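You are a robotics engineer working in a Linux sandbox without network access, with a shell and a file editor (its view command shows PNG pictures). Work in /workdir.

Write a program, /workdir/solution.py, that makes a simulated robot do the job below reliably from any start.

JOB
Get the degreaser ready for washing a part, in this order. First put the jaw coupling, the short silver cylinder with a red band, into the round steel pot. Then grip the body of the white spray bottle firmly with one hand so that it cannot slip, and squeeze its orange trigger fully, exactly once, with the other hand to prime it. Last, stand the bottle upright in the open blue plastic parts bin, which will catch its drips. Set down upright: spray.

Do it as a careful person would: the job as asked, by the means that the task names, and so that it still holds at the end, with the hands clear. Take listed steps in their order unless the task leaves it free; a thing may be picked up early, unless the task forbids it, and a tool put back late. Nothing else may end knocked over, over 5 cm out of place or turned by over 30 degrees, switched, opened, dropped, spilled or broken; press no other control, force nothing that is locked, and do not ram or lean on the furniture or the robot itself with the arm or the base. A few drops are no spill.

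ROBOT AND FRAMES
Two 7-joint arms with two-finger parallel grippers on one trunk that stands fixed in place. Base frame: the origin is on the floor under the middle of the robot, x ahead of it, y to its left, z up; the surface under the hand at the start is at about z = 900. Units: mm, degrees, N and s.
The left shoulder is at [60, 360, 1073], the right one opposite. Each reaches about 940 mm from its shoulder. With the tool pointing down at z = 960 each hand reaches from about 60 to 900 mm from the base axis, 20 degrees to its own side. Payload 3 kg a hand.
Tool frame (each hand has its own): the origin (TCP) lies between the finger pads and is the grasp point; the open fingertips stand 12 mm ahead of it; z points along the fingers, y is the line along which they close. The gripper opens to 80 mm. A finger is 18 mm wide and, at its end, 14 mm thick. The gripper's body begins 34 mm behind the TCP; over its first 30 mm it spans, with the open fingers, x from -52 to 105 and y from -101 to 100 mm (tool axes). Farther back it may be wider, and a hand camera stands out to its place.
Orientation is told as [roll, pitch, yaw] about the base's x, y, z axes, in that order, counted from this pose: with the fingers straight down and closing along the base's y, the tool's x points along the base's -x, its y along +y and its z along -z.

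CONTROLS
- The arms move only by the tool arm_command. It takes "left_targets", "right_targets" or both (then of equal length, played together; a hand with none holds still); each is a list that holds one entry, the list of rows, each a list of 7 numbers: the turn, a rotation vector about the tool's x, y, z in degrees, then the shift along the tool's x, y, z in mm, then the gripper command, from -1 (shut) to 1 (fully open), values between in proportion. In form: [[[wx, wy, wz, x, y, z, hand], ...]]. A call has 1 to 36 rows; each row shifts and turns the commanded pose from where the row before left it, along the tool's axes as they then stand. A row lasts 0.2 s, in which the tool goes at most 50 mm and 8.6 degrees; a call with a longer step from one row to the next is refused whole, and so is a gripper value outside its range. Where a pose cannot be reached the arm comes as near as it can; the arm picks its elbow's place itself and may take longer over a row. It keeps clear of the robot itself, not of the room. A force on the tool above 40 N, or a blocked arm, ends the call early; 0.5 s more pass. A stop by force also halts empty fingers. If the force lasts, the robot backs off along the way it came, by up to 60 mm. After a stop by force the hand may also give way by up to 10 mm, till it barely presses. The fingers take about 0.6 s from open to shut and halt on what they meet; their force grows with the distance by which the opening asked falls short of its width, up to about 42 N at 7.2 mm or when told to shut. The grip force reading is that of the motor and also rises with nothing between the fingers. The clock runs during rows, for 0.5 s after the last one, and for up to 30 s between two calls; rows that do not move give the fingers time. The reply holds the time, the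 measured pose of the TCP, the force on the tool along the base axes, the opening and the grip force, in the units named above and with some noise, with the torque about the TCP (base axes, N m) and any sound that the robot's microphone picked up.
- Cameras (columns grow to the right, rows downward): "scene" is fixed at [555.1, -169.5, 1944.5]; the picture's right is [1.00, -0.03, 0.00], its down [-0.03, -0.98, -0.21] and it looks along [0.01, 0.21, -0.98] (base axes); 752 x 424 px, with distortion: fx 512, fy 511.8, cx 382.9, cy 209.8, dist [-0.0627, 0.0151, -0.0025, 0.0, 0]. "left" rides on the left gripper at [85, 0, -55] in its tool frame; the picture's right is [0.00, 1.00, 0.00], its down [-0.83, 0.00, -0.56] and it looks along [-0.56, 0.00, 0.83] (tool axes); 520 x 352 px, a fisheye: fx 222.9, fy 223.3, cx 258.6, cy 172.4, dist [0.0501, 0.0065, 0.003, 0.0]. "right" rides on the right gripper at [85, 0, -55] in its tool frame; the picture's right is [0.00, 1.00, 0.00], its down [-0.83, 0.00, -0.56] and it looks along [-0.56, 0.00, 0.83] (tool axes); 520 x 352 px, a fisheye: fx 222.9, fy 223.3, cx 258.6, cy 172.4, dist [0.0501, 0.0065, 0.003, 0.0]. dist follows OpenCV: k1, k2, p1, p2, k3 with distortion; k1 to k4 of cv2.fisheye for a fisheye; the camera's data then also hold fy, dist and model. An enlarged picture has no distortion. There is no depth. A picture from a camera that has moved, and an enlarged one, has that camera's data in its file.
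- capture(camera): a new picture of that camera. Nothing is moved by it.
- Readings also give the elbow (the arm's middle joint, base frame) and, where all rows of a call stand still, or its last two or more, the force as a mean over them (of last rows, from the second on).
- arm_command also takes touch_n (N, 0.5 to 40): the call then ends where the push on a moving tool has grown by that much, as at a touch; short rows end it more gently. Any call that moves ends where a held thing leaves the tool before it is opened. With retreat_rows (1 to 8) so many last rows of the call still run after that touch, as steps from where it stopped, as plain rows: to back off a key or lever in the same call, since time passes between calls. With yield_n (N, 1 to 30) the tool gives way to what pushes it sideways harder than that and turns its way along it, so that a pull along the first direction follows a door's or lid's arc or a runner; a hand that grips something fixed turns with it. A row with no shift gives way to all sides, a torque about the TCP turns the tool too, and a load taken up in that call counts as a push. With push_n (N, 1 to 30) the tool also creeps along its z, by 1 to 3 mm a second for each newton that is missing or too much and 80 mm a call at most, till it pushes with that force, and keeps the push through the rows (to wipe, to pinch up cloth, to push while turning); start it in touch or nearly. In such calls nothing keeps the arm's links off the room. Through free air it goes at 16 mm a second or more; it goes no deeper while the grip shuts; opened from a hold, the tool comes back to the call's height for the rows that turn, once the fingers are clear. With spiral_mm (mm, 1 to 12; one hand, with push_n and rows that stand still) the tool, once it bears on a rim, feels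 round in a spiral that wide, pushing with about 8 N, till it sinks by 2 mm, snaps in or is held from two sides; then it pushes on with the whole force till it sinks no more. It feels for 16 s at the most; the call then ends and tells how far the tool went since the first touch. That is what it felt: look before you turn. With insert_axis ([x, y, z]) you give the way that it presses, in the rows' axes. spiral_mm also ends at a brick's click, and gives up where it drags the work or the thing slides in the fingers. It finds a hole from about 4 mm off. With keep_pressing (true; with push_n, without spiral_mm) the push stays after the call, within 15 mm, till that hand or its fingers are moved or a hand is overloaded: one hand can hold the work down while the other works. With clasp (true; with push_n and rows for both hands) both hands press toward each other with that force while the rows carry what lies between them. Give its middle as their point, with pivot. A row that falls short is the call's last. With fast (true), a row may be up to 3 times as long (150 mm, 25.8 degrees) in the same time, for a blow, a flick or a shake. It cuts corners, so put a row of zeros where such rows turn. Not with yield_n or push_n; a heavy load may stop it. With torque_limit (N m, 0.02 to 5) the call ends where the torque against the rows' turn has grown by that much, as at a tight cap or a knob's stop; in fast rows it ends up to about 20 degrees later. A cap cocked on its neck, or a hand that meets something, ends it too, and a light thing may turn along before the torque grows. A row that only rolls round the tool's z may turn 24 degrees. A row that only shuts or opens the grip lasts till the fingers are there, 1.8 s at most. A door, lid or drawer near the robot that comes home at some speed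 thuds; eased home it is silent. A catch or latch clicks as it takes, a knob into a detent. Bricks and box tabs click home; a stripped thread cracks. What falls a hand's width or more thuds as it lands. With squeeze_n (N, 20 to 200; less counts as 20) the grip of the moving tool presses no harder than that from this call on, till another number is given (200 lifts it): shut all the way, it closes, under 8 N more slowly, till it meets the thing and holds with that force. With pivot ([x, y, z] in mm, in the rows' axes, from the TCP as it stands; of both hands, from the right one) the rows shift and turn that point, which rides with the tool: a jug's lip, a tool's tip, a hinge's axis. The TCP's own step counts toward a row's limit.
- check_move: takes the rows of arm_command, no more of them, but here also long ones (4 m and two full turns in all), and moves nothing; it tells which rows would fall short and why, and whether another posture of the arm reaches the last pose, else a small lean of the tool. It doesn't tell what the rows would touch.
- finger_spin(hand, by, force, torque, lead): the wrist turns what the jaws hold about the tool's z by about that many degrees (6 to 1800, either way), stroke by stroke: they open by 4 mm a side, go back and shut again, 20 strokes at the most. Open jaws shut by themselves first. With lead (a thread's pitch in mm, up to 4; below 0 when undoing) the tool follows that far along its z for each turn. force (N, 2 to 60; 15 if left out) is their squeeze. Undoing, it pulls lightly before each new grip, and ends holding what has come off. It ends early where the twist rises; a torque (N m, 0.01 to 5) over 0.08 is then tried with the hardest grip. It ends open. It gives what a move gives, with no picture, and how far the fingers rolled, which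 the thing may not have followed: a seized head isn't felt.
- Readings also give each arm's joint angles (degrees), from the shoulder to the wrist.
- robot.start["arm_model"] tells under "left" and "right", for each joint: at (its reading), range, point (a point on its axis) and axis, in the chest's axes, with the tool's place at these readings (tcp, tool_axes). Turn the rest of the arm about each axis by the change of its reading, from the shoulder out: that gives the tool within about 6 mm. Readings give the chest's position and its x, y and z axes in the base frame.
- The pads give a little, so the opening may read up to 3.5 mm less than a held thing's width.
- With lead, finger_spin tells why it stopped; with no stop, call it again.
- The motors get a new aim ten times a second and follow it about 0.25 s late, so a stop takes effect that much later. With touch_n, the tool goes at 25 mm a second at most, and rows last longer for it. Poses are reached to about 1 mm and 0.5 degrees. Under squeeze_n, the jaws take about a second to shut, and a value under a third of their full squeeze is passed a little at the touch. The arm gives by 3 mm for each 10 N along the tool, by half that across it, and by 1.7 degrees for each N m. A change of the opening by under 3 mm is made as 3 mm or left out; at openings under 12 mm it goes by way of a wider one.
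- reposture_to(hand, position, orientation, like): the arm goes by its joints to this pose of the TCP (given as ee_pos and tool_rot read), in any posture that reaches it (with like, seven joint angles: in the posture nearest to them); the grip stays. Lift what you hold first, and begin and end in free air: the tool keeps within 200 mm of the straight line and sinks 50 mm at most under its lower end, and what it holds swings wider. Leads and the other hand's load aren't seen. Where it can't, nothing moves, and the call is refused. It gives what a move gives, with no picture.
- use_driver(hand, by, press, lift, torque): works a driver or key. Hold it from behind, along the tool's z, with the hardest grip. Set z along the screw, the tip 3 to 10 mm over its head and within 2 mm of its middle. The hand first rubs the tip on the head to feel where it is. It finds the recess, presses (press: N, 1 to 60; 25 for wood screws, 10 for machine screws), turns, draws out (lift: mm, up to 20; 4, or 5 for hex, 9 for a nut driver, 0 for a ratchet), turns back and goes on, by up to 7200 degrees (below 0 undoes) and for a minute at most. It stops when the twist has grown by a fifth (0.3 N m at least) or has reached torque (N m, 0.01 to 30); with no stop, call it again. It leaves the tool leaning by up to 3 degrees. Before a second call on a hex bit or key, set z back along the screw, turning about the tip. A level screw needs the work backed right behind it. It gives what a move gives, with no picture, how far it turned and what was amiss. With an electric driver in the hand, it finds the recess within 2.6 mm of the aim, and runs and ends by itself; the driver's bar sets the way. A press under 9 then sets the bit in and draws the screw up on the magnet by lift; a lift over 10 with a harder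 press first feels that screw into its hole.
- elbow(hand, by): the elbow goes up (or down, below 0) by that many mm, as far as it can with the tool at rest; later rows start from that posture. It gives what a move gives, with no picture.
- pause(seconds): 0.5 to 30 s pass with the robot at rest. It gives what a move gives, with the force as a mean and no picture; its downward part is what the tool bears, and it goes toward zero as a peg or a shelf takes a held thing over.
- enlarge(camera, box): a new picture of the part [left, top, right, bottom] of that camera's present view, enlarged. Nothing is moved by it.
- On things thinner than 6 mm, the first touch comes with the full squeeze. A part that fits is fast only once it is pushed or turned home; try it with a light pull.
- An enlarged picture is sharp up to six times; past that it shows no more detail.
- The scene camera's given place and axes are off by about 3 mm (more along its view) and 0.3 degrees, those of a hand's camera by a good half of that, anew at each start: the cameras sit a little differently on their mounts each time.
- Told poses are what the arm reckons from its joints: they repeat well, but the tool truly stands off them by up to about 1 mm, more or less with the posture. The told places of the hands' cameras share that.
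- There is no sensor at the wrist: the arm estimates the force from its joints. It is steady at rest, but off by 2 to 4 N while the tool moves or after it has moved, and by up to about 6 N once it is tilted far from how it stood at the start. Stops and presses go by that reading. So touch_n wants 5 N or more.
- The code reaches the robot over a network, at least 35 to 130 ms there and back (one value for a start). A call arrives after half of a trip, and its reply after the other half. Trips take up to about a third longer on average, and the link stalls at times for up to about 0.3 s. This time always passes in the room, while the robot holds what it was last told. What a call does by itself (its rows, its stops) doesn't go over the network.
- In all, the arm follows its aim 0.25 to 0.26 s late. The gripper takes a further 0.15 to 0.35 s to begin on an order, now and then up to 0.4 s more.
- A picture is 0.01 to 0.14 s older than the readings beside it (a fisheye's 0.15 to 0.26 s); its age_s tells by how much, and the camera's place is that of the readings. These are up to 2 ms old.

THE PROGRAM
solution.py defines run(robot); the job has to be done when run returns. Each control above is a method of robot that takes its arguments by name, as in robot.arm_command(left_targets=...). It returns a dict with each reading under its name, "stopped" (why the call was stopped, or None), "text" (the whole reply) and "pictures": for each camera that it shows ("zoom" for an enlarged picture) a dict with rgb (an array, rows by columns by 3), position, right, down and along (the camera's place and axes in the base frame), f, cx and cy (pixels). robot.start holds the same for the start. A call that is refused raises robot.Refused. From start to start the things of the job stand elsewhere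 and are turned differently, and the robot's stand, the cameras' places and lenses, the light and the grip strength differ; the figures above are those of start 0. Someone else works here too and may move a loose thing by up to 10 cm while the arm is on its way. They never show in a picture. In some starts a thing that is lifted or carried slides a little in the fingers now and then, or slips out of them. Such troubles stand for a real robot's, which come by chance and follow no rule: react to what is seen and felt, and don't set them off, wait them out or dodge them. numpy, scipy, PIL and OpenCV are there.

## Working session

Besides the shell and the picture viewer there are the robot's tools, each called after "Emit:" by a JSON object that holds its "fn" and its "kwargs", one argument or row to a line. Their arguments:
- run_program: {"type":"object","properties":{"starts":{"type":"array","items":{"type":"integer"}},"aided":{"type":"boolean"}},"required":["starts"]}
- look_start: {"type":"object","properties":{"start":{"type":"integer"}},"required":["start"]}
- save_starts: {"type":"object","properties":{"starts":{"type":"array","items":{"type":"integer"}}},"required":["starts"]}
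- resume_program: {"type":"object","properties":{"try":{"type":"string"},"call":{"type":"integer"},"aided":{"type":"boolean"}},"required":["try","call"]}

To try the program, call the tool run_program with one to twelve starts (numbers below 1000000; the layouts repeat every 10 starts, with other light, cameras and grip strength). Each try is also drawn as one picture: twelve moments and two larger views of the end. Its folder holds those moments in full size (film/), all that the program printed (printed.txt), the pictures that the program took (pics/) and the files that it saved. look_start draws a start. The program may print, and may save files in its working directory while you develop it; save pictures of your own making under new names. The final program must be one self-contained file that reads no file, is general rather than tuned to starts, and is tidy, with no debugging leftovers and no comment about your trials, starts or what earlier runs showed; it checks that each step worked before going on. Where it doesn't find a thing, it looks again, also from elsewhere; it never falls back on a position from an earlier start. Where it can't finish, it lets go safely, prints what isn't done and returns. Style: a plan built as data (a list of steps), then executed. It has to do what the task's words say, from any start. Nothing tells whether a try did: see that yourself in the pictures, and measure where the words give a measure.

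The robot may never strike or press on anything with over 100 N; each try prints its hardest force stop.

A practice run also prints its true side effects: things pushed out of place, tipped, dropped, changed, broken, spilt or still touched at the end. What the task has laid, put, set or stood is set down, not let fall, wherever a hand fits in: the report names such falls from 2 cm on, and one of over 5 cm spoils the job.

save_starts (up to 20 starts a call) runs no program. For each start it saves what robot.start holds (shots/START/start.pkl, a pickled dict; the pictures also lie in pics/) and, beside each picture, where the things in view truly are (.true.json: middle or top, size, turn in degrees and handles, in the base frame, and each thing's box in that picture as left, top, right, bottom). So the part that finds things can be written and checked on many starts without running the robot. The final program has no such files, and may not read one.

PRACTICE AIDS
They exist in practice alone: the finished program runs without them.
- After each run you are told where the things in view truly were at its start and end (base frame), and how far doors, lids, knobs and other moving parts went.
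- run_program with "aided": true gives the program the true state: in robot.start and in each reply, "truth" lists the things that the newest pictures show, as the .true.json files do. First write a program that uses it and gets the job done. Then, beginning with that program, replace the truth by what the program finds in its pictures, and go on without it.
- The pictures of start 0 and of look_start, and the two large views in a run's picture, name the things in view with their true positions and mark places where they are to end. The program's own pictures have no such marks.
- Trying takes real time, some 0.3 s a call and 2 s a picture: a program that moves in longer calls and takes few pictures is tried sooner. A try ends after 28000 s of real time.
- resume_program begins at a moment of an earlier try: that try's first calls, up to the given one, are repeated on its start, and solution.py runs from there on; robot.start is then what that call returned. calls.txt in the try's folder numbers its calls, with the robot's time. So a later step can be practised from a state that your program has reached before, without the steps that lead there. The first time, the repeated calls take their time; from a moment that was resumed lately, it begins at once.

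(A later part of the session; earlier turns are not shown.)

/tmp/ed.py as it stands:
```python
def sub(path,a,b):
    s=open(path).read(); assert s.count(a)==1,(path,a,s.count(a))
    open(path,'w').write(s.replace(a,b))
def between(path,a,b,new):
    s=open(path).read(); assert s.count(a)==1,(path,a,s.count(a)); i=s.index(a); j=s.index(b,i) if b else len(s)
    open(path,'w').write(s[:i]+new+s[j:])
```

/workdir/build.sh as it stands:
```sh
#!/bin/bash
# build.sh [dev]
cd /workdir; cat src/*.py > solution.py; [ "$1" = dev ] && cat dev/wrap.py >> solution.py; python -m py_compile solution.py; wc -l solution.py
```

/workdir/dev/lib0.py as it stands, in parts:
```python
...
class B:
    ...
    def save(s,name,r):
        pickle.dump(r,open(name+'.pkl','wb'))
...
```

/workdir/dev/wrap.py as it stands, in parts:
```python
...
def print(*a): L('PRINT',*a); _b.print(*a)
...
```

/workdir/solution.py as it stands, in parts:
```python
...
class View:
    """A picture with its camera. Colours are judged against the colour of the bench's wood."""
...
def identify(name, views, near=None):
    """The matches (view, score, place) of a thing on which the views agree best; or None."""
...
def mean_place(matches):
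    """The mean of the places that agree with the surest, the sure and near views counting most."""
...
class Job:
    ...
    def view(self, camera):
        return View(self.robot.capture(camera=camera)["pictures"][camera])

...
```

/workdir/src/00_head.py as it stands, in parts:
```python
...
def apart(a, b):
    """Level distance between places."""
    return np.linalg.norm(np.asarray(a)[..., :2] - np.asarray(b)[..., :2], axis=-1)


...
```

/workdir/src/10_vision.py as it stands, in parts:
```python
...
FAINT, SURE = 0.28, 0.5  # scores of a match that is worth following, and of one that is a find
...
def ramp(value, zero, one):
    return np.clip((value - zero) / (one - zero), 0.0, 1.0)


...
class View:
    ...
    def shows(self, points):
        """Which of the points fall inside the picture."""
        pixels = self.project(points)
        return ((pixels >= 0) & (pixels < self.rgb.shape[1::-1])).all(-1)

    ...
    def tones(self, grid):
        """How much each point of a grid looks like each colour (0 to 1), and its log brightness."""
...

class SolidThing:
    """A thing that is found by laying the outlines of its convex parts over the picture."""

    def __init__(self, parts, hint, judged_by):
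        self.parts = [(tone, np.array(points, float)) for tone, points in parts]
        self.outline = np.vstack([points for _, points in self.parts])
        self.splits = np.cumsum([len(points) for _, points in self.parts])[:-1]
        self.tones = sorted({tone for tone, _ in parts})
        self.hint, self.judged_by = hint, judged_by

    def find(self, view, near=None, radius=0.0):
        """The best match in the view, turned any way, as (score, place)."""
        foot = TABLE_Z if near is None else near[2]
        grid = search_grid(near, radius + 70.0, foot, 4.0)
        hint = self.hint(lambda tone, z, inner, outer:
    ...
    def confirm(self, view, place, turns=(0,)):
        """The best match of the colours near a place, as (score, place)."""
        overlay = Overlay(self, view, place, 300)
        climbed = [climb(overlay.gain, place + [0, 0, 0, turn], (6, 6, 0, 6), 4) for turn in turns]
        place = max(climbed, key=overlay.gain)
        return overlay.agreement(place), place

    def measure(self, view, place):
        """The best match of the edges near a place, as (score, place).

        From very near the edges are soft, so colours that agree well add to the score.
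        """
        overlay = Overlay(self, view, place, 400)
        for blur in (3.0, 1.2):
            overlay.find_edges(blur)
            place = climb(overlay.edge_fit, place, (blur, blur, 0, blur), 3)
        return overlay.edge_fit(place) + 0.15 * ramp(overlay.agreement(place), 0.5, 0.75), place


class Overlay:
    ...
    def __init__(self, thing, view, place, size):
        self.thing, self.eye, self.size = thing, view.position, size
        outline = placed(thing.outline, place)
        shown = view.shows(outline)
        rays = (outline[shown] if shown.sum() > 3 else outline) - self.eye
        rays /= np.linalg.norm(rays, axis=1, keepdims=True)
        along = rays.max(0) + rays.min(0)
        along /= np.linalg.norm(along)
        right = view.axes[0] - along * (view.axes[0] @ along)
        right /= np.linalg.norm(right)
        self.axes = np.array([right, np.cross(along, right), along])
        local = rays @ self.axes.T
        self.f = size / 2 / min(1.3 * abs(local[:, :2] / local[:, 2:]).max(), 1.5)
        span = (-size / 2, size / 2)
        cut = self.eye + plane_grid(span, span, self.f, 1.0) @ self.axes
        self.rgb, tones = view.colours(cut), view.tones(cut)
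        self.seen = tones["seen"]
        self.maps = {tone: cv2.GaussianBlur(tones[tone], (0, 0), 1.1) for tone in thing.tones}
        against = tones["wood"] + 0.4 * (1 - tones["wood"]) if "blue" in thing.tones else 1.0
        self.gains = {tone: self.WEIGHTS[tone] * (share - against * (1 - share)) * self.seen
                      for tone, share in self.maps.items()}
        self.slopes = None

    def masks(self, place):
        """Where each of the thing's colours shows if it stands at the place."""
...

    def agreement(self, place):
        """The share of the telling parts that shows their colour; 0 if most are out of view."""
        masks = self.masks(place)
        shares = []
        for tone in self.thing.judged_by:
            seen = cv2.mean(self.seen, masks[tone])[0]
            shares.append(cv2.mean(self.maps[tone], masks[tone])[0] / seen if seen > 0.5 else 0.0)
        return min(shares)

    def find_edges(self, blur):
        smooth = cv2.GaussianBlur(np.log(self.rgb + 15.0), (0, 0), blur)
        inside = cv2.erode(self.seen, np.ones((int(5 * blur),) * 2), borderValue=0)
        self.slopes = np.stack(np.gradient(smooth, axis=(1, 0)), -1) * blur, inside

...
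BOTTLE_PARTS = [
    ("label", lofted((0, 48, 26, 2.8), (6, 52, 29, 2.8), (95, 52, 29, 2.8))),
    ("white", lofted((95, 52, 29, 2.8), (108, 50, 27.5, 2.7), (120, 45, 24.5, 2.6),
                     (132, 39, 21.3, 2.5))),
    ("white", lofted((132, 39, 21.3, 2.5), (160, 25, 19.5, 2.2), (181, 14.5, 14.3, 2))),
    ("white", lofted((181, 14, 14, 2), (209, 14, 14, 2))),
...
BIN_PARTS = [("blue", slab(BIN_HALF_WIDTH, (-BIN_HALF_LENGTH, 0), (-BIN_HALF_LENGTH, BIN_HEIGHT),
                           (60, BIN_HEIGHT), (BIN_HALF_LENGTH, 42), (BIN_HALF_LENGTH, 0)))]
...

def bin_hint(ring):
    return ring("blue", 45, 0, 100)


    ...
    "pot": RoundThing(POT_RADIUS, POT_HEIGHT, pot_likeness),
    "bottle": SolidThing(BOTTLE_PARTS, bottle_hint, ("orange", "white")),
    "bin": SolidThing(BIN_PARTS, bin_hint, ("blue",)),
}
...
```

View /workdir/runs/029_start104/film.png

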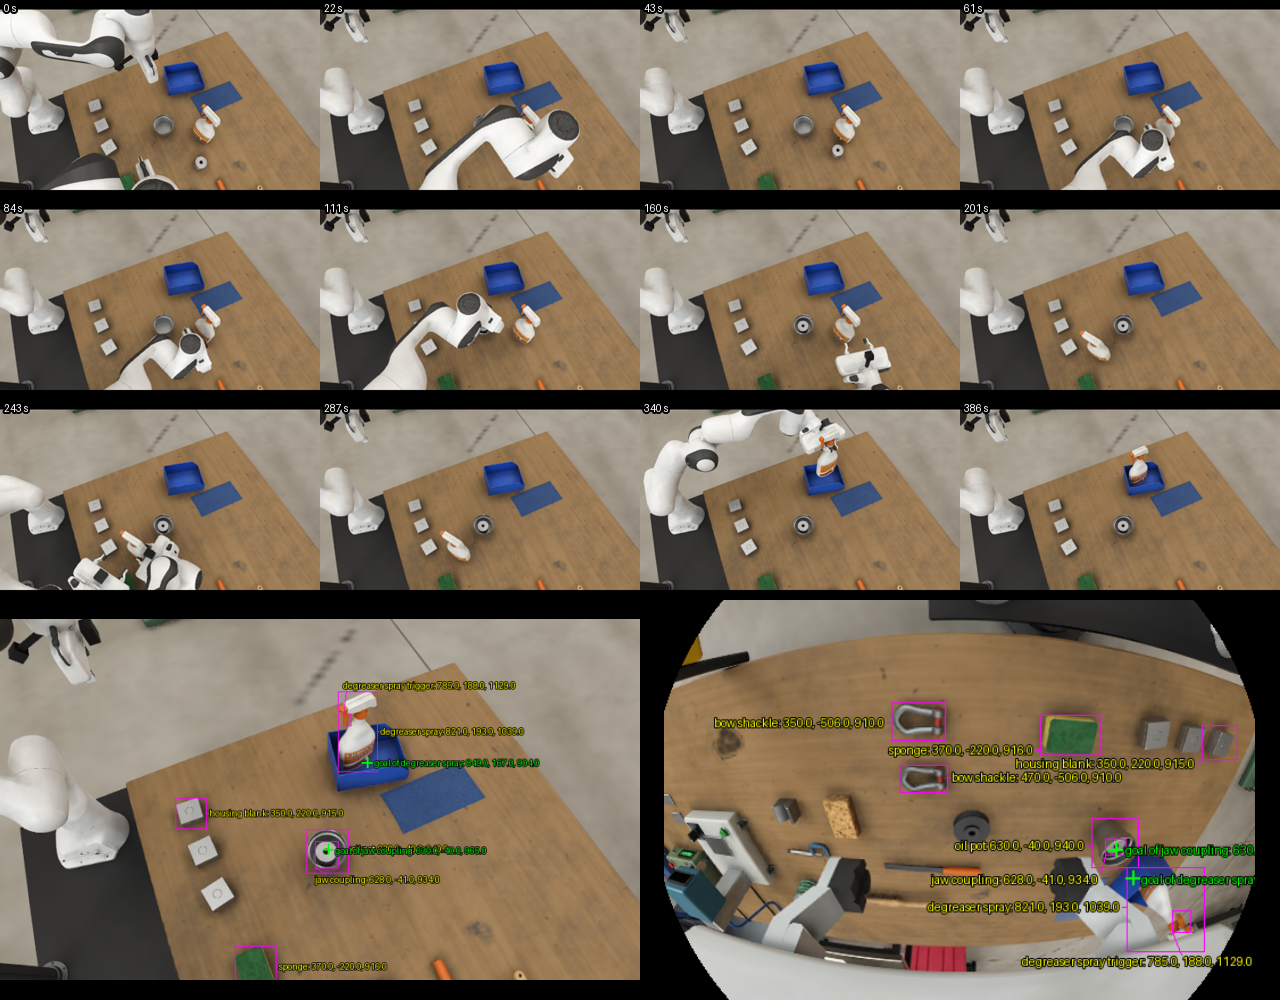

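View /workdir/runs/029_start107/film.png

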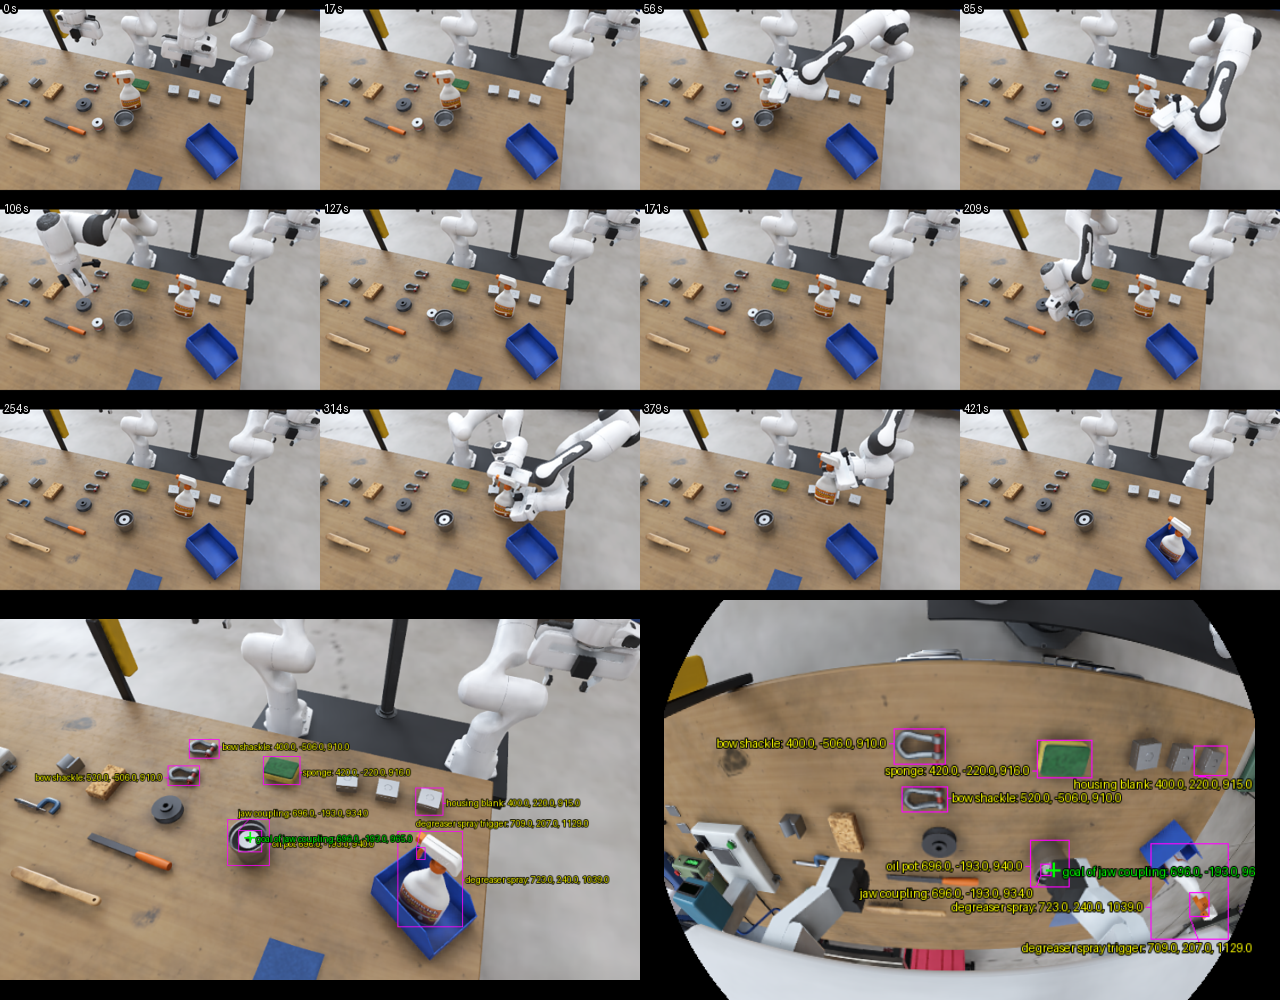

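```bash
cd /workdir && ls runs/029_start104 runs/029_start104/film && ls runs/029_start104/pics | tail -30 && tail -60 runs/029_start104/calls.txt | cut -c1-220
```

```text
runs/029_start104:
calls.txt
film
film.png
pics
printed.txt
solution.py

runs/029_start104/film:
00_0s.png
01_22s.png
02_43s.png
03_61s.png
04_84s.png
05_111s.png
06_160s.png
07_201s.png
08_243s.png
09_287s.png
10_340s.png
11_386s.png
216_left.json
216_left.png
219_left.json
219_left.png
228_scene.json
228_scene.png
229_left.json
229_left.png
230_right.json
230_right.png
236_scene.json
236_scene.png
237_left.json
237_left.png
238_right.json
238_right.png
246_left.json
246_left.png
251_scene.json
251_scene.png
252_left.json
252_left.png
253_right.json
253_right.png
254_zoom.json
254_zoom.png
255_zoom.json
255_zoom.png
256_zoom.json
256_zoom.png
165 288.2 s arm_command
166 289.3 s pause
167 289.4 s capture
168 289.6 s capture
169 289.7 s capture
170 294.8 s enlarge
171 295.1 s enlarge
172 295.5 s enlarge
173 298.6 s arm_command
174 303.5 s arm_command
175 306.1 s arm_command
176 307.1 s pause
177 307.2 s capture
178 309.0 s arm_command
179 310.1 s pause
180 310.1 s capture
181 311.8 s arm_command
182 312.9 s pause
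183 312.9 s capture
184 314.4 s arm_command
185 315.5 s pause
186 315.5 s capture
187 317.9 s arm_command
188 319.0 s pause
189 319.1 s capture
190 320.6 s arm_command
191 327.1 s arm_command
192 330.9 s arm_command
193 331.7 s arm_command
194 332.5 s arm_command
195 338.9 s arm_command
196 339.9 s pause
197 340.0 s capture
198 340.1 s capture
199 340.2 s capture
200 341.8 s arm_command
201 345.0 s arm_command
202 346.1 s arm_command
203 349.1 s arm_command
204 350.2 s pause
205 350.3 s capture
206 350.4 s capture
207 350.5 s capture
208 359.0 s arm_command
209 362.2 s arm_command
210 364.6 s arm_command
211 365.8 s arm_command
212 369.1 s arm_command
213 370.2 s pause
214 370.2 s capture
215 374.1 s arm_command
216 375.4 s arm_command
217 378.6 s arm_command
218 379.7 s pause
219 379.8 s capture
220 379.9 s capture
221 380.0 s capture
222 385.4 s enlarge
223 385.8 s enlarge
224 386.2 s enlarge
```

```bash
cd /workdir && ls dev; cat runs/029_start104/pics/228_scene.json | head -c 900; echo; ls runs/029_start104/pics | grep png | tr '\n' ' '; python - <<'E'
from PIL import Image
d='/workdir/runs/029_start104/pics/'
ims=[Image.open(d+n+'.png') for n in ('228_scene','229_left','230_right')]
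W=max(ims[0].width,ims[1].width*2);H=ims[0].height+ims[1].height
o=Image.new('RGB',(W,H));o.paste(ims[0],(0,0));o.paste(ims[1],(0,ims[0].height));o.paste(ims[2],(ims[1].width,ims[0].height));o.save('/tmp/a.png')
E
```

```text
cage.py
col.py
e1.py
e2.py
e3.py
e4.py
e5.py
grips.py
kin0.py
lib0.py
pp.py
quiet.py
rect.py
replay.py
scores.py
setdown.py
sheet.py
show.py
slips.py
t_arms.py
t_balls.py
t_base.py
t_close.py
t_coarse.py
t_coup.py
t_cover.py
t_level.py
t_map.py
t_plan.py
t_pot.py
t_rand.py
tracks.py
trk.py
util.py
wrap.py
{"position": [497.2, -312.5, 1877.9], "right": [0.9087, -0.4175, 0.0], "down": [-0.3756, -0.8176, -0.4364], "along": [0.1822, 0.3965, -0.8998], "f": 467.2, "cx": 382.9, "cy": 209.8, "fy": 467.0, "dist": [-0.0627, 0.0151, -0.0025, 0.0, 0], "model": "radial", "age_s": 0.07}
000_left.png 000_right.png 000_scene.png 008_scene.png 009_left.png 010_right.png 011_zoom.png 013_zoom.png 014_zoom.png 019_right.png 023_right.png 026_scene.png 027_left.png 028_right.png 034_scene.png 035_left.png 036_right.png 037_zoom.png 039_zoom.png 040_zoom.png 045_right.png 049_right.png 053_right.png 073_right.png 076_right.png 084_right.png 086_right.png 093_scene.png 094_left.png 095_right.png 096_zoom.png 097_zoom.png 104_right.png 107_right.png 110_right.png 114_right.png 117_right.png 130_right.png 134_scene.png 135_left.png 136_right.png 137_zoom.png 138_zoom.png 139_zoom.png 145_right.png 148_right.png 151_right.png 154_right.png 158_right.png 164_left.png 167_left.png 170_left.png 173_left.png 176_left.png 196_scene.png 197_left.png 198_right.png 199_zoom.png 200_zoom.png 201_zoom.png 207_left.png 210_left.png 213_left.png 216_left.png 219_left.png 228_scene.png 229_left.png 230_right.png 236_scene.png 237_left.png 238_right.png 246_left.png 251_scene.png 252_left.png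 253_right.png 254_zoom.png 255_zoom.png 256_zoom.png 
```

View /tmp/a.png

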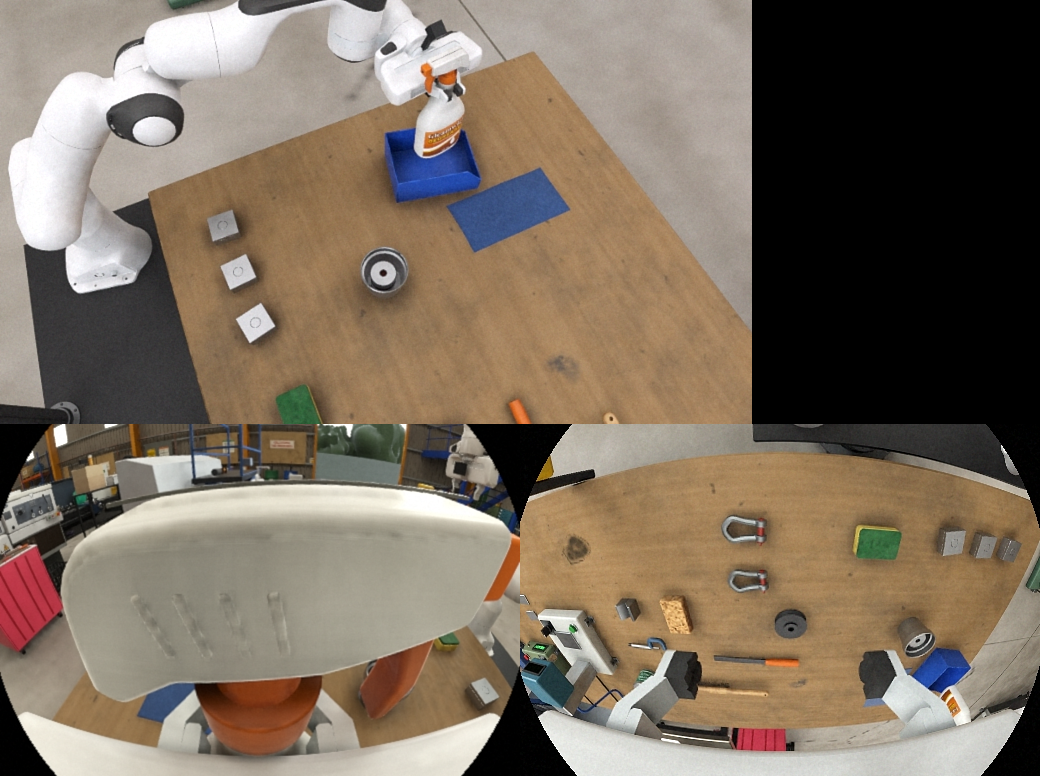

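```bash
cd /workdir && cat > dev/binlook.py <<'E'
import sys, json, glob, os, numpy as np
from PIL import Image
sys.path.insert(0,'/workdir')
import solution as S
np.set_printoptions(precision=1, suppress=True)
def load(p):
    j=json.load(open(p[:-4]+'.json')); j['rgb']=np.array(Image.open(p).convert('RGB')); return j
def triples(d):
    out=[]
    for p in sorted(glob.glob(d+'/pics/*_scene.png')):
        n=int(os.path.basename(p)[:3])
        if n==0: continue
        ps=[p]+[f'{d}/pics/{n+1:03d}_left.png',f'{d}/pics/{n+2:03d}_right.png']
        if all(map(os.path.exists,ps)): out.append((n,ps))
    return out
if __name__=='__main__':
    d=sys.argv[1]
    last=None
    for n,ps in triples(d):
        views=[S.View(load(p)) for p in ps]
        m=S.identify('bin',views,last)
        print(n,[(views.index(v),round(s,2),p) for v,s,p in m] if m else None, '->', S.mean_place(m) if m else None)
        if last is None: last=S.mean_place(m)
E
python dev/binlook.py runs/029_start104
```

```text
8 [(0, 0.93, array([844.8, 166.8, 900. , -13.5])), (1, 0.41, array([854.5, 158.5, 900. , -17.2])), (2, 0.78, array([842.5, 165.2, 900. , -14.2]))] -> [845.4 164.8 900.  -14.4]
26 [(0, 0.93, array([845.4, 167. , 900. , -12.8])), (1, 0.41, array([854.4, 158.8, 900. , -17.2])), (2, 0.82, array([844.6, 165.5, 900. , -14.2]))] -> [845.6 165.3 900.  -14.2]
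34 [(0, 0.93, array([844.6, 166.8, 900. , -13.5])), (1, 0.4, array([853.6, 158.5, 900. , -17.2])), (2, 0.79, array([843.1, 163.8, 900. , -12.8]))] -> [845.4 164.2 900.  -13.8]
93 [(0, 0.93, array([844.9, 167. , 900. , -12.8])), (1, 0.41, array([852.4, 159.5, 900. , -17.2])), (2, 0.88, array([837.4, 164. , 900. , -15. ]))] -> [842.5 164.5 900.  -14.5]
134 [(0, 0.93, array([845.4, 166.3, 900. , -12.5])), (1, 0.4, array([854.4, 158.8, 900. , -17. ])), (2, 0.66, array([836.4, 165.5, 900. , -14.8]))] -> [844.  164.7 900.  -14.1]
196 [(0, 0.93, array([844.4, 167.8, 900. , -13.2])), (1, 0.39, array([854.1, 160.3, 900. , -17. ])), (2, 0.55, array([845.9, 163.3, 900. , -14. ]))] -> [846.7 165.2 900.  -14.2]
228 [(0, 0.66, array([835.9, 185.3, 900. ,  91.2])), (2, 0.83, array([823.1, 190.5, 900. ,  65.8]))] -> [823.1 190.5 900.   65.8]
236 [(0, 0.7, array([842.6, 187.5, 900. ,  89.8])), (2, 0.84, array([822.4, 191.3, 900. ,  65.8]))] -> [822.4 191.3 900.   65.8]
251 [(0, 0.61, array([845.1, 167. , 900. , -13.5])), (2, 0.59, array([838.4, 164. , 900. , -15.8]))] -> [841.4 165.4 900.  -14.8]
```

```bash
cd /workdir && nproc && ls runs | sed 's/_.*//' | uniq -c | tail -12 && ls shots | sort -n | tr '\n' ' ' && cat shots/0/pics/000_scene.true.json | head -c 900; ls runs/028_start75 runs/028_start75/pics | head -20
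```

```text
2
      1 018
     12 019
      1 020
     12 021
      3 022
     12 023
     12 024
      4 025
     12 026
     12 027
     12 028
     12 029
0 1 2 3 4 5 6 7 8 9 10 11 12 13 14 15 16 17 18 19 {"time_s": 0.0, "things": [{"name": "jaw coupling", "centre": [775.0, -229.0, 928.0], "size": [52.0, 52.0, 56.0], "yaw": 113.0, "tilt": 0, "foot_top_z": [900.0, 956.0], "box": [480, 333, 514, 364]}, {"name": "oil pot", "centre": [574.0, 49.0, 940.0], "size": [98.0, 93.0, 80.0], "yaw": -29.0, "tilt": 0, "foot_top_z": [900.0, 980.0], "box": [364, 180, 415, 231]}, {"name": "degreaser spray", "centre": [752.0, 116.0, 1035.0], "size": [111.0, 58.0, 270.0], "yaw": 1.0, "tilt": 0, "foot_top_z": [900.0, 1170.0], "box": [449, 129, 521, 193]}, {"name": "degreaser spray trigger", "centre": [715.0, 115.0, 1125.0], "handles": [[708.0, 115.0, 1120.0]], "moves": "turns", "axis": [0.02, -1.0, 0.0], "pivot": [719.0, 115.0, 1148.0], "now": -0.0, "shut_open": [0.0, 20.0], "box": [467, 144, 476, 153]}, {"name": "blue parts bin", "top": [635.0, 256.0, 904.0], "size": [120.0, 170.0], "yaw": -98.0}, {"name": "runs/028_start75:
calls.txt
film
film.png
log.txt
pics
pics.pkl
printed.txt
solution.py

runs/028_start75/pics:
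000_left.json
000_left.png
000_right.json
000_right.png
000_scene.json
000_scene.png
008_scene.json
008_scene.png
009_left.json
```

```bash
cd /workdir && cat > dev/t_bin.py <<'E'
import os
os.environ['OMP_NUM_THREADS']='1'; os.environ['OPENBLAS_NUM_THREADS']='1'
import sys, json, glob, time, numpy as np, cv2
cv2.setNumThreads(1)
from multiprocessing import Pool
sys.path.insert(0,'/workdir'); sys.path.insert(0,'/workdir/dev')
from binlook import S, load, triples
def truth(start):
    for f in sorted(glob.glob(f'/workdir/shots/{start%10}/pics/*.true.json')):
        for t in json.load(open(f))['things']:
            if t['name']=='blue parts bin' and 'top' in t: return np.array([*t['top'][:2],900.,t['yaw']-90])
def one(job):
    d,n,ps=job
    tr=truth(int(d.split('start')[1]))
    views=[S.View(load(p)) for p in ps]
    parked=all(np.linalg.norm(abs(v.position[:2])-[215,430])<40 for v in views[1:])
    m=S.identify('bin',views,None if parked else tr+[3,3,0,0])
    if not m: return d,n,parked,np.nan,np.nan,[]
    p=S.mean_place(m)
    return d,n,parked,S.apart(p,tr),(p[3]-tr[3]+90)%180-90,[(views.index(v),round(s,2)) for v,s,_ in m]
if __name__=='__main__':
    jobs=[(d,n,ps) for r in sys.argv[1:] for d in sorted(glob.glob(f'runs/{r}_*')) for n,ps in triples(d)]
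    t=time.time()
    with Pool(2) as P: res=P.map(one,jobs,4)
    print(len(res),'looks',round(time.time()-t),'s')
    for parked in (True,False):
        r=[x for x in res if x[2]==parked]; e=np.array([x[3] for x in r]); a=np.abs([x[4] for x in r])
        print('parked' if parked else 'under way',len(r),'missing',np.isnan(e).sum(),'err pct',np.nanpercentile(e,[50,90,99,100]),'yaw',np.nanpercentile(a,[50,90,99,100]),
              'support',np.percentile([sum(s for _,s in x[5]) for x in r if x[5]],[0,1,10,50]).round(2).tolist())
        for x in r:
            if not x[3]<14 or abs(x[4])>10: print('  ',x[0],x[1],round(x[3],1),round(x[4],1),x[5])
E
timeout 570 python dev/t_bin.py 027 028 029
```

```text
260 looks 172 s
parked 202 missing 0 err pct [ 3.1  5.8  9.8 16.6] yaw [1.2 2.6 3.9 4.3] support [1.2, 1.25, 1.79, 2.44]
   runs/028_start73 141 16.6 -4.3 [(0, 0.96), (1, 0.82), (2, 0.85)]
   runs/029_start103 177 15.0 -2.5 [(0, 0.95), (1, 0.8), (2, 0.91)]
under way 58 missing 0 err pct [ 3.3  6.9 21.4 36.1] yaw [ 1.5  4.2 37.7 79.5] support [0.55, 0.56, 0.9, 1.56]
   runs/029_start104 228 36.1 79.5 [(0, 0.66), (2, 0.83)]
```

```bash
cd /workdir && cp -r src src_v3 && cat /tmp/ed.py && python - <<'E'
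import sys; sys.path.insert(0,'/tmp')
from ed import *
p='/workdir/src/10_vision.py'
sub(p,'''class SolidThing:
    """A thing that is found by laying the outlines of its convex parts over the picture."""

    def __init__(self, parts, hint, judged_by):''','''class SolidThing:
    """A thing that is found by laying the outlines of its convex parts over the picture.

    `foreign` is how much it tells against a place if neither the thing nor the bench shows there.
    """

    def __init__(self, parts, hint, judge, foreign):''')
sub(p,'''self.hint, self.judged_by = hint, judged_by''','''self.hint, self.judge, self.foreign = hint, judge, foreign''')
sub(p,'''        return overlay.agreement(place), place
''','''        return self.judge(overlay, place), place
''')
sub(p,'''0.15 * ramp(overlay.agreement(place), 0.5, 0.75), place''','''0.15 * ramp(self.judge(overlay, place), 0.5, 0.75), place''')
sub(p,'''        against = tones["wood"] + 0.4 * (1 - tones["wood"]) if "blue" in thing.tones else 1.0
        self.gains = {tone: self.WEIGHTS[tone] * (share - against * (1 - share)) * self.seen
''','''        self.against = tones["wood"] + thing.foreign * (1 - tones["wood"])
        self.gains = {tone: self.WEIGHTS[tone] * (share - self.against * (1 - share)) * self.seen
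''')
between(p,'''    def agreement(self, place):''','''    def find_edges(self, blur):''','''    def share(self, place, tone):
        """How much of the parts of a colour shows that colour; 0 if most are out of view."""
        mask = self.masks(place)[tone]
        seen = cv2.mean(self.seen, mask)[0]
        return cv2.mean(self.maps[tone], mask)[0] / seen if seen > 0.5 else 0.0

    def overlap(self, place, tone):
        """How well the parts of a colour and all that shows it cover each other (0 to 1)."""
        shown, mask = self.maps[tone], self.masks(place)[tone]
        return (shown * mask).sum() / ((shown + mask * self.against * (1 - shown)).sum() + 1.0)

''')
sub(p,'''def bin_hint(ring):
    return ring("blue", 45, 0, 100)
''','''def bottle_likeness(overlay, place):
    return min(overlay.share(place, "orange"), overlay.share(place, "white"))


def bin_hint(ring):
    return ring("blue", 45, 0, 100)


def bin_likeness(overlay, place):
    """Nothing else near it is as blue, so a match has to cover all the blue that shows."""
    return overlay.overlap(place, "blue") if overlay.share(place, "blue") > FAINT else 0.0
''')
sub(p,'''SolidThing(BOTTLE_PARTS, bottle_hint, ("orange", "white"))''','''SolidThing(BOTTLE_PARTS, bottle_hint, bottle_likeness, foreign=1.0)''')
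sub(p,'''SolidThing(BIN_PARTS, bin_hint, ("blue",))''','''SolidThing(BIN_PARTS, bin_hint, bin_likeness, foreign=0.15)''')
E
./build.sh && diff solution.py solution_final_v1.py | head -90; python dev/binlook.py runs/029_start104; timeout 500 python dev/t_bin.py 027 028 029
```

```text
def sub(path,a,b):
    s=open(path).read(); assert s.count(a)==1,(path,a,s.count(a))
    open(path,'w').write(s.replace(a,b))
def between(path,a,b,new):
    s=open(path).read(); assert s.count(a)==1,(path,a,s.count(a)); i=s.index(a); j=s.index(b,i) if b else len(s)
    open(path,'w').write(s[:i]+new+s[j:])
1525 solution.py
279c279
<     """A thing that is found by laying the outlines of its convex parts over the picture.
---
>     """A thing that is found by laying the outlines of its convex parts over the picture."""
281,284c281
<     `foreign` is how much it tells against a place if neither the thing nor the bench shows there.
<     """
< 
<     def __init__(self, parts, hint, judge, foreign):
---
>     def __init__(self, parts, hint, judged_by):
289c286
<         self.hint, self.judge, self.foreign = hint, judge, foreign
---
>         self.hint, self.judged_by = hint, judged_by
314c311
<         return self.judge(overlay, place), place
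---
>         return overlay.agreement(place), place
325c322
<         return overlay.edge_fit(place) + 0.15 * ramp(self.judge(overlay, place), 0.5, 0.75), place
---
>         return overlay.edge_fit(place) + 0.15 * ramp(overlay.agreement(place), 0.5, 0.75), place
351,352c348,349
<         self.against = tones["wood"] + thing.foreign * (1 - tones["wood"])
<         self.gains = {tone: self.WEIGHTS[tone] * (share - self.against * (1 - share)) * self.seen
---
>         against = tones["wood"] + 0.4 * (1 - tones["wood"]) if "blue" in thing.tones else 1.0
>         self.gains = {tone: self.WEIGHTS[tone] * (share - against * (1 - share)) * self.seen
374,383c371,378
<     def share(self, place, tone):
<         """How much of the parts of a colour shows that colour; 0 if most are out of view."""
<         mask = self.masks(place)[tone]
<         seen = cv2.mean(self.seen, mask)[0]
<         return cv2.mean(self.maps[tone], mask)[0] / seen if seen > 0.5 else 0.0
< 
<     def overlap(self, place, tone):
<         """How well the parts of a colour and all that shows it cover each other (0 to 1)."""
<         shown, mask = self.maps[tone], self.masks(place)[tone]
<         return (shown * mask).sum() / ((shown + mask * self.against * (1 - shown)).sum() + 1.0)
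---
>     def agreement(self, place):
>         """The share of the telling parts that shows their colour; 0 if most are out of view."""
>         masks = self.masks(place)
>         shares = []
>         for tone in self.thing.judged_by:
>             seen = cv2.mean(self.seen, masks[tone])[0]
>             shares.append(cv2.mean(self.maps[tone], masks[tone])[0] / seen if seen > 0.5 else 0.0)
>         return min(shares)
446,449d440
< def bottle_likeness(overlay, place):
<     return min(overlay.share(place, "orange"), overlay.share(place, "white"))
< 
< 
454,458d444
< def bin_likeness(overlay, place):
<     """Nothing else near it is as blue, so a match has to cover all the blue that shows."""
<     return overlay.overlap(place, "blue") if overlay.share(place, "blue") > FAINT else 0.0
< 
< 
462,463c448,449
<     "bottle": SolidThing(BOTTLE_PARTS, bottle_hint, bottle_likeness, foreign=1.0),
<     "bin": SolidThing(BIN_PARTS, bin_hint, bin_likeness, foreign=0.15),
---
>     "bottle": SolidThing(BOTTLE_PARTS, bottle_hint, ("orange", "white")),
>     "bin": SolidThing(BIN_PARTS, bin_hint, ("blue",)),
8 [(0, np.float32(0.97), array([844.8, 167.5, 900. , -13.5])), (1, np.float32(0.72), array([851.5, 158.5, 900. , -17.2])), (2, np.float32(0.95), array([837.2, 164.5, 900. , -13.5]))] -> [844.  163.4 900.  -14.7]
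26 [(0, np.float32(0.97), array([845. , 167.2, 900. , -13.5])), (1, np.float32(0.73), array([850.3, 158.9, 900. , -17.2])), (2, np.float32(0.97), array([844.3, 163.4, 900. , -14.2]))] -> [845.4 163.2 900.  -14.7]
34 [(0, np.float32(0.97), array([845. , 167.2, 900. , -13.5])), (1, np.float32(0.72), array([852.5, 158.2, 900. , -17.2])), (2, np.float32(0.95), array([838.3, 164.2, 900. , -12. ]))] -> [844.8 163.1 900.  -14.1]
93 [(0, np.float32(0.97), array([845. , 166.9, 900. , -13.5])), (1, np.float32(0.73), array([852.5, 159.4, 900. , -16.5])), (2, np.float32(0.96), array([836.8, 163.9, 900. , -14.2]))] -> [844.2 163.4 900.  -14.8]
134 [(0, np.float32(0.97), array([845.8, 166.4, 900. , -13.5])), (1, np.float32(0.72), array([851. , 158.9, 900. , -17.2])), (2, np.float32(0.91), array([834.5, 161.9, 900. , -12.8]))] -> [843.4 162.3 900.  -14.5]
196 [(0, np.float32(0.97), array([845.8, 166.4, 900. , -13.5])), (1, np.float32(0.71), array([851. , 158.2, 900. , -16.5])), (2, np.float32(0.88), array([839. , 163.4, 900. , -11.2]))] -> [845.1 162.6 900.  -13.7]
228 [(0, np.float32(0.89), array([844. , 167.4, 900. , -13.5])), (2, np.float32(0.95), array([842.5, 162.9, 900. , -14.2]))] -> [843.1 164.7 900.  -14. ]
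236 [(0, np.float32(0.92), array([844.5, 165.4, 900. , -12.8])), (2, np.float32(0.95), array([839.3, 163.2, 900. , -10.5]))] -> [841.4 164.1 900.  -11.4]
251 [(0, np.float32(0.88), array([844.8, 165.9, 900. , -13.5])), (2, np.float32(0.89), array([838.8, 164.4, 900. , -11.2]))] -> [841.2 165.1 900.  -12.2]
260 looks 175 s
parked 202 missing 0 err pct [3.1 5.3 9.2 9.9] yaw [0.9 1.8 2.8 5.5] support [1.77, 1.8, 2.65, 2.88]
under way 58 missing 0 err pct [3.1 6.4 8.4 9.2] yaw [1.3 2.7 3.6 4. ] support [0.89, 0.89, 0.98, 1.89]
```

```bash
cd /workdir && timeout 570 python dev/t_bin.py 019 021 023 024 026; awk 'length>100' solution.py
```

```text
352 looks 243 s
parked 316 missing 0 err pct [ 3.2  5.5  7.5 23.8] yaw [0.7 1.8 3.  3.7] support [1.8, 1.86, 2.68, 2.91]
   runs/021_start13 8 23.8 -0.3 [(0, np.float32(0.92)), (1, np.float32(0.93)), (2, np.float32(0.93))]
   runs/023_start13 8 23.6 1.1 [(0, np.float32(0.92)), (1, np.float32(0.93)), (2, np.float32(0.93))]
under way 36 missing 0 err pct [ 3.8 12.7 12.8 12.8] yaw [0.5 1.4 1.9 2. ] support [0.89, 0.9, 0.95, 1.9]
```

```bash
cd /workdir && python dev/binlook.py runs/023_start13 | sed 's/np.float32//g; s/array//g'; python - <<'E'
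from PIL import Image
d='/workdir/runs/023_start13/pics/'
ims=[Image.open(d+n+'.png') for n in ('008_scene','009_left','010_right')]
W=max(ims[0].width,ims[1].width*2);H=ims[0].height+ims[1].height
o=Image.new('RGB',(W,H));o.paste(ims[0],(0,0));o.paste(ims[1],(0,ims[0].height));o.paste(ims[2],(ims[1].width,ims[0].height));o.save('/tmp/a.png')
E
```

```text
8 [(0, (0.92), ([907.8, 306.8, 900. ,  90.5])), (1, (0.93), ([909.2, 317.2, 900. ,  95. ])), (2, (0.93), ([913. , 334.5, 900. ,  92. ]))] -> [909.9 319.5 900.   93.1]
52 [(0, (0.99), ([908.7, 302. , 900. , -88.5])), (1, (0.98), ([915.4, 292.2, 900. , -87.8])), (2, (0.99), ([913.2, 300.5, 900. , -89.2]))] -> [913.2 296.9 900.  -88.3]
96 [(0, (0.99), ([908.7, 302. , 900. , -88.5])), (1, (0.96), ([915.4, 293. , 900. , -88.5])), (2, (0.96), ([917.7, 298.2, 900. , -97.5]))] -> [914.3 296.7 900.  -91. ]
137 [(0, (0.99), ([908.7, 301.7, 900. , -89. ])), (1, (0.95), ([916.2, 293.5, 900. , -88.2])), (2, (0.93), ([ 938.7,  289. ,  900. , -125. ]))] -> [913.6 296.3 900.  -88.5]
179 [(0, (0.99), ([908.2, 301.7, 900. , -88.5])), (1, (0.99), ([915.7, 292. , 900. , -87.8])), (2, (0.99), ([913.4, 301. , 900. , -89.2]))] -> [913.3 296.8 900.  -88.3]
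216 [(0, (0.99), ([908.4, 301.7, 900. , -88.5])), (1, (0.99), ([914.4, 291.2, 900. , -88.5])), (2, (0.99), ([913.7, 300.2, 900. , -89.2]))] -> [912.8 296.2 900.  -88.7]
254 [(0, (0.99), ([908.7, 302. , 900. , -88.5])), (1, (0.99), ([915.4, 292.2, 900. , -87.8])), (2, (0.93), ([ 936.4,  296. ,  900. , -117.8]))] -> [913.2 295.5 900.  -88. ]
289 [(0, (0.99), ([908.7, 301.7, 900. , -89.2])), (1, (0.97), ([914.7, 292.7, 900. , -87.8])), (2, (0.97), ([916.9, 297.2, 900. , -97.5]))] -> [913.8 296.2 900.  -90.8]
```

View /tmp/a.png

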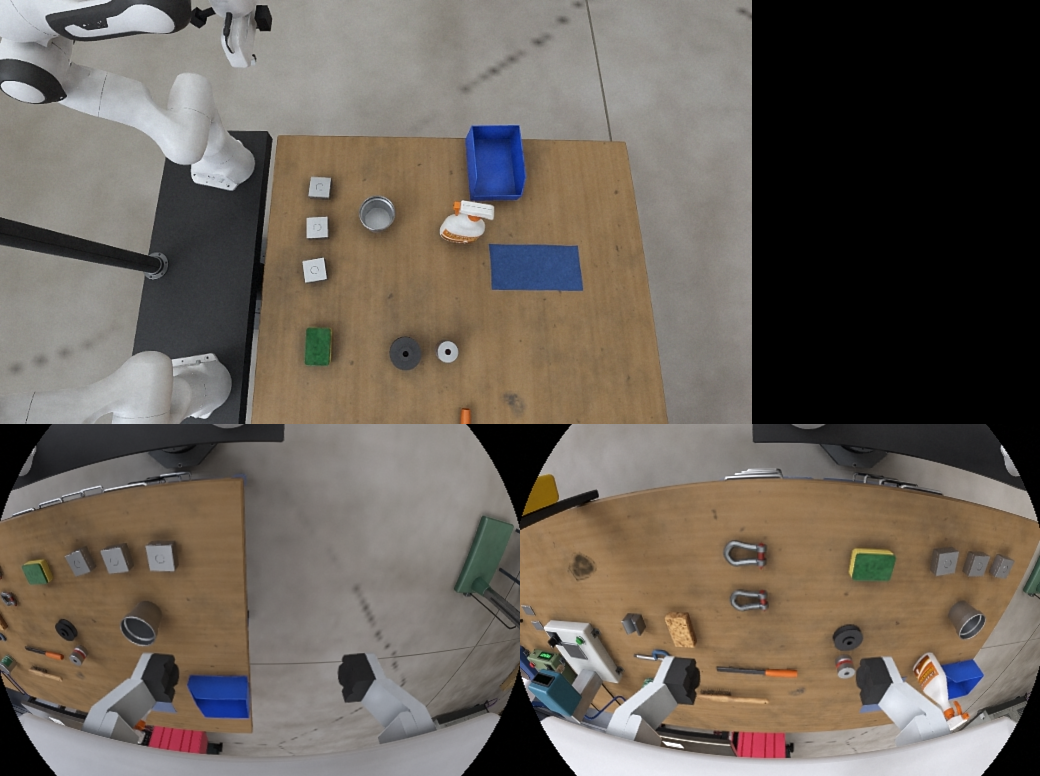

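```bash
cd /workdir && sed -i "s/^def truth(start):/if 'FOREIGN' in os.environ: S.THINGS['bin'].foreign=float(os.environ['FOREIGN'])\ndef truth(start):/; s/round(s,2)/round(float(s),2)/" dev/t_bin.py && cat > /tmp/sweep.sh <<'E'
cd /workdir
for f in 0.22 0.3; do echo FOREIGN $f; FOREIGN=$f python dev/t_bin.py 019 021 023 024 026 027 028 029; done
E
bash /tmp/sweep.sh
```

```text
FOREIGN 0.22
612 looks 404 s
parked 518 missing 0 err pct [3.1 5.4 7.6 9.8] yaw [0.8 2.2 3.8 5.5] support [1.71, 1.82, 2.55, 2.85]
under way 94 missing 0 err pct [ 3.5  7.5 12.8 12.8] yaw [1.  2.4 4.  4.1] support [0.84, 0.85, 0.94, 1.85]
FOREIGN 0.3
Still running in the background as job /tmp/bash_jobs.1000/f5c3de39163e (pid 11627).
```

```bash
cat /tmp/bash_jobs.1000/f5c3de39163e/stdout
```

```text
FOREIGN 0.22
612 looks 404 s
parked 518 missing 0 err pct [3.1 5.4 7.6 9.8] yaw [0.8 2.2 3.8 5.5] support [1.71, 1.82, 2.55, 2.85]
under way 94 missing 0 err pct [ 3.5  7.5 12.8 12.8] yaw [1.  2.4 4.  4.1] support [0.84, 0.85, 0.94, 1.85]
FOREIGN 0.3
612 looks 413 s
parked 518 missing 0 err pct [3.1 5.3 7.6 8.6] yaw [0.8 2.2 3.8 6. ] support [1.63, 1.78, 2.39, 2.8]
under way 94 missing 0 err pct [ 3.5  8.  12.8 12.8] yaw [1.1 2.7 4.  5.2] support [0.8, 0.81, 0.92, 1.81]
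```

```bash
cd /workdir && sed -i 's/foreign=0.15/foreign=0.26/' src/10_vision.py && ./build.sh && grep -n "foreign" solution.py && cp solution.py solution_final_v2.py
```

```text
1525 solution.py
281:    `foreign` is how much it tells against a place if neither the thing nor the bench shows there.
284:    def __init__(self, parts, hint, judge, foreign):
289:        self.hint, self.judge, self.foreign = hint, judge, foreign
351:        self.against = tones["wood"] + thing.foreign * (1 - tones["wood"])
462:    "bottle": SolidThing(BOTTLE_PARTS, bottle_hint, bottle_likeness, foreign=1.0),
463:    "bin": SolidThing(BIN_PARTS, bin_hint, bin_likeness, foreign=0.26),
```

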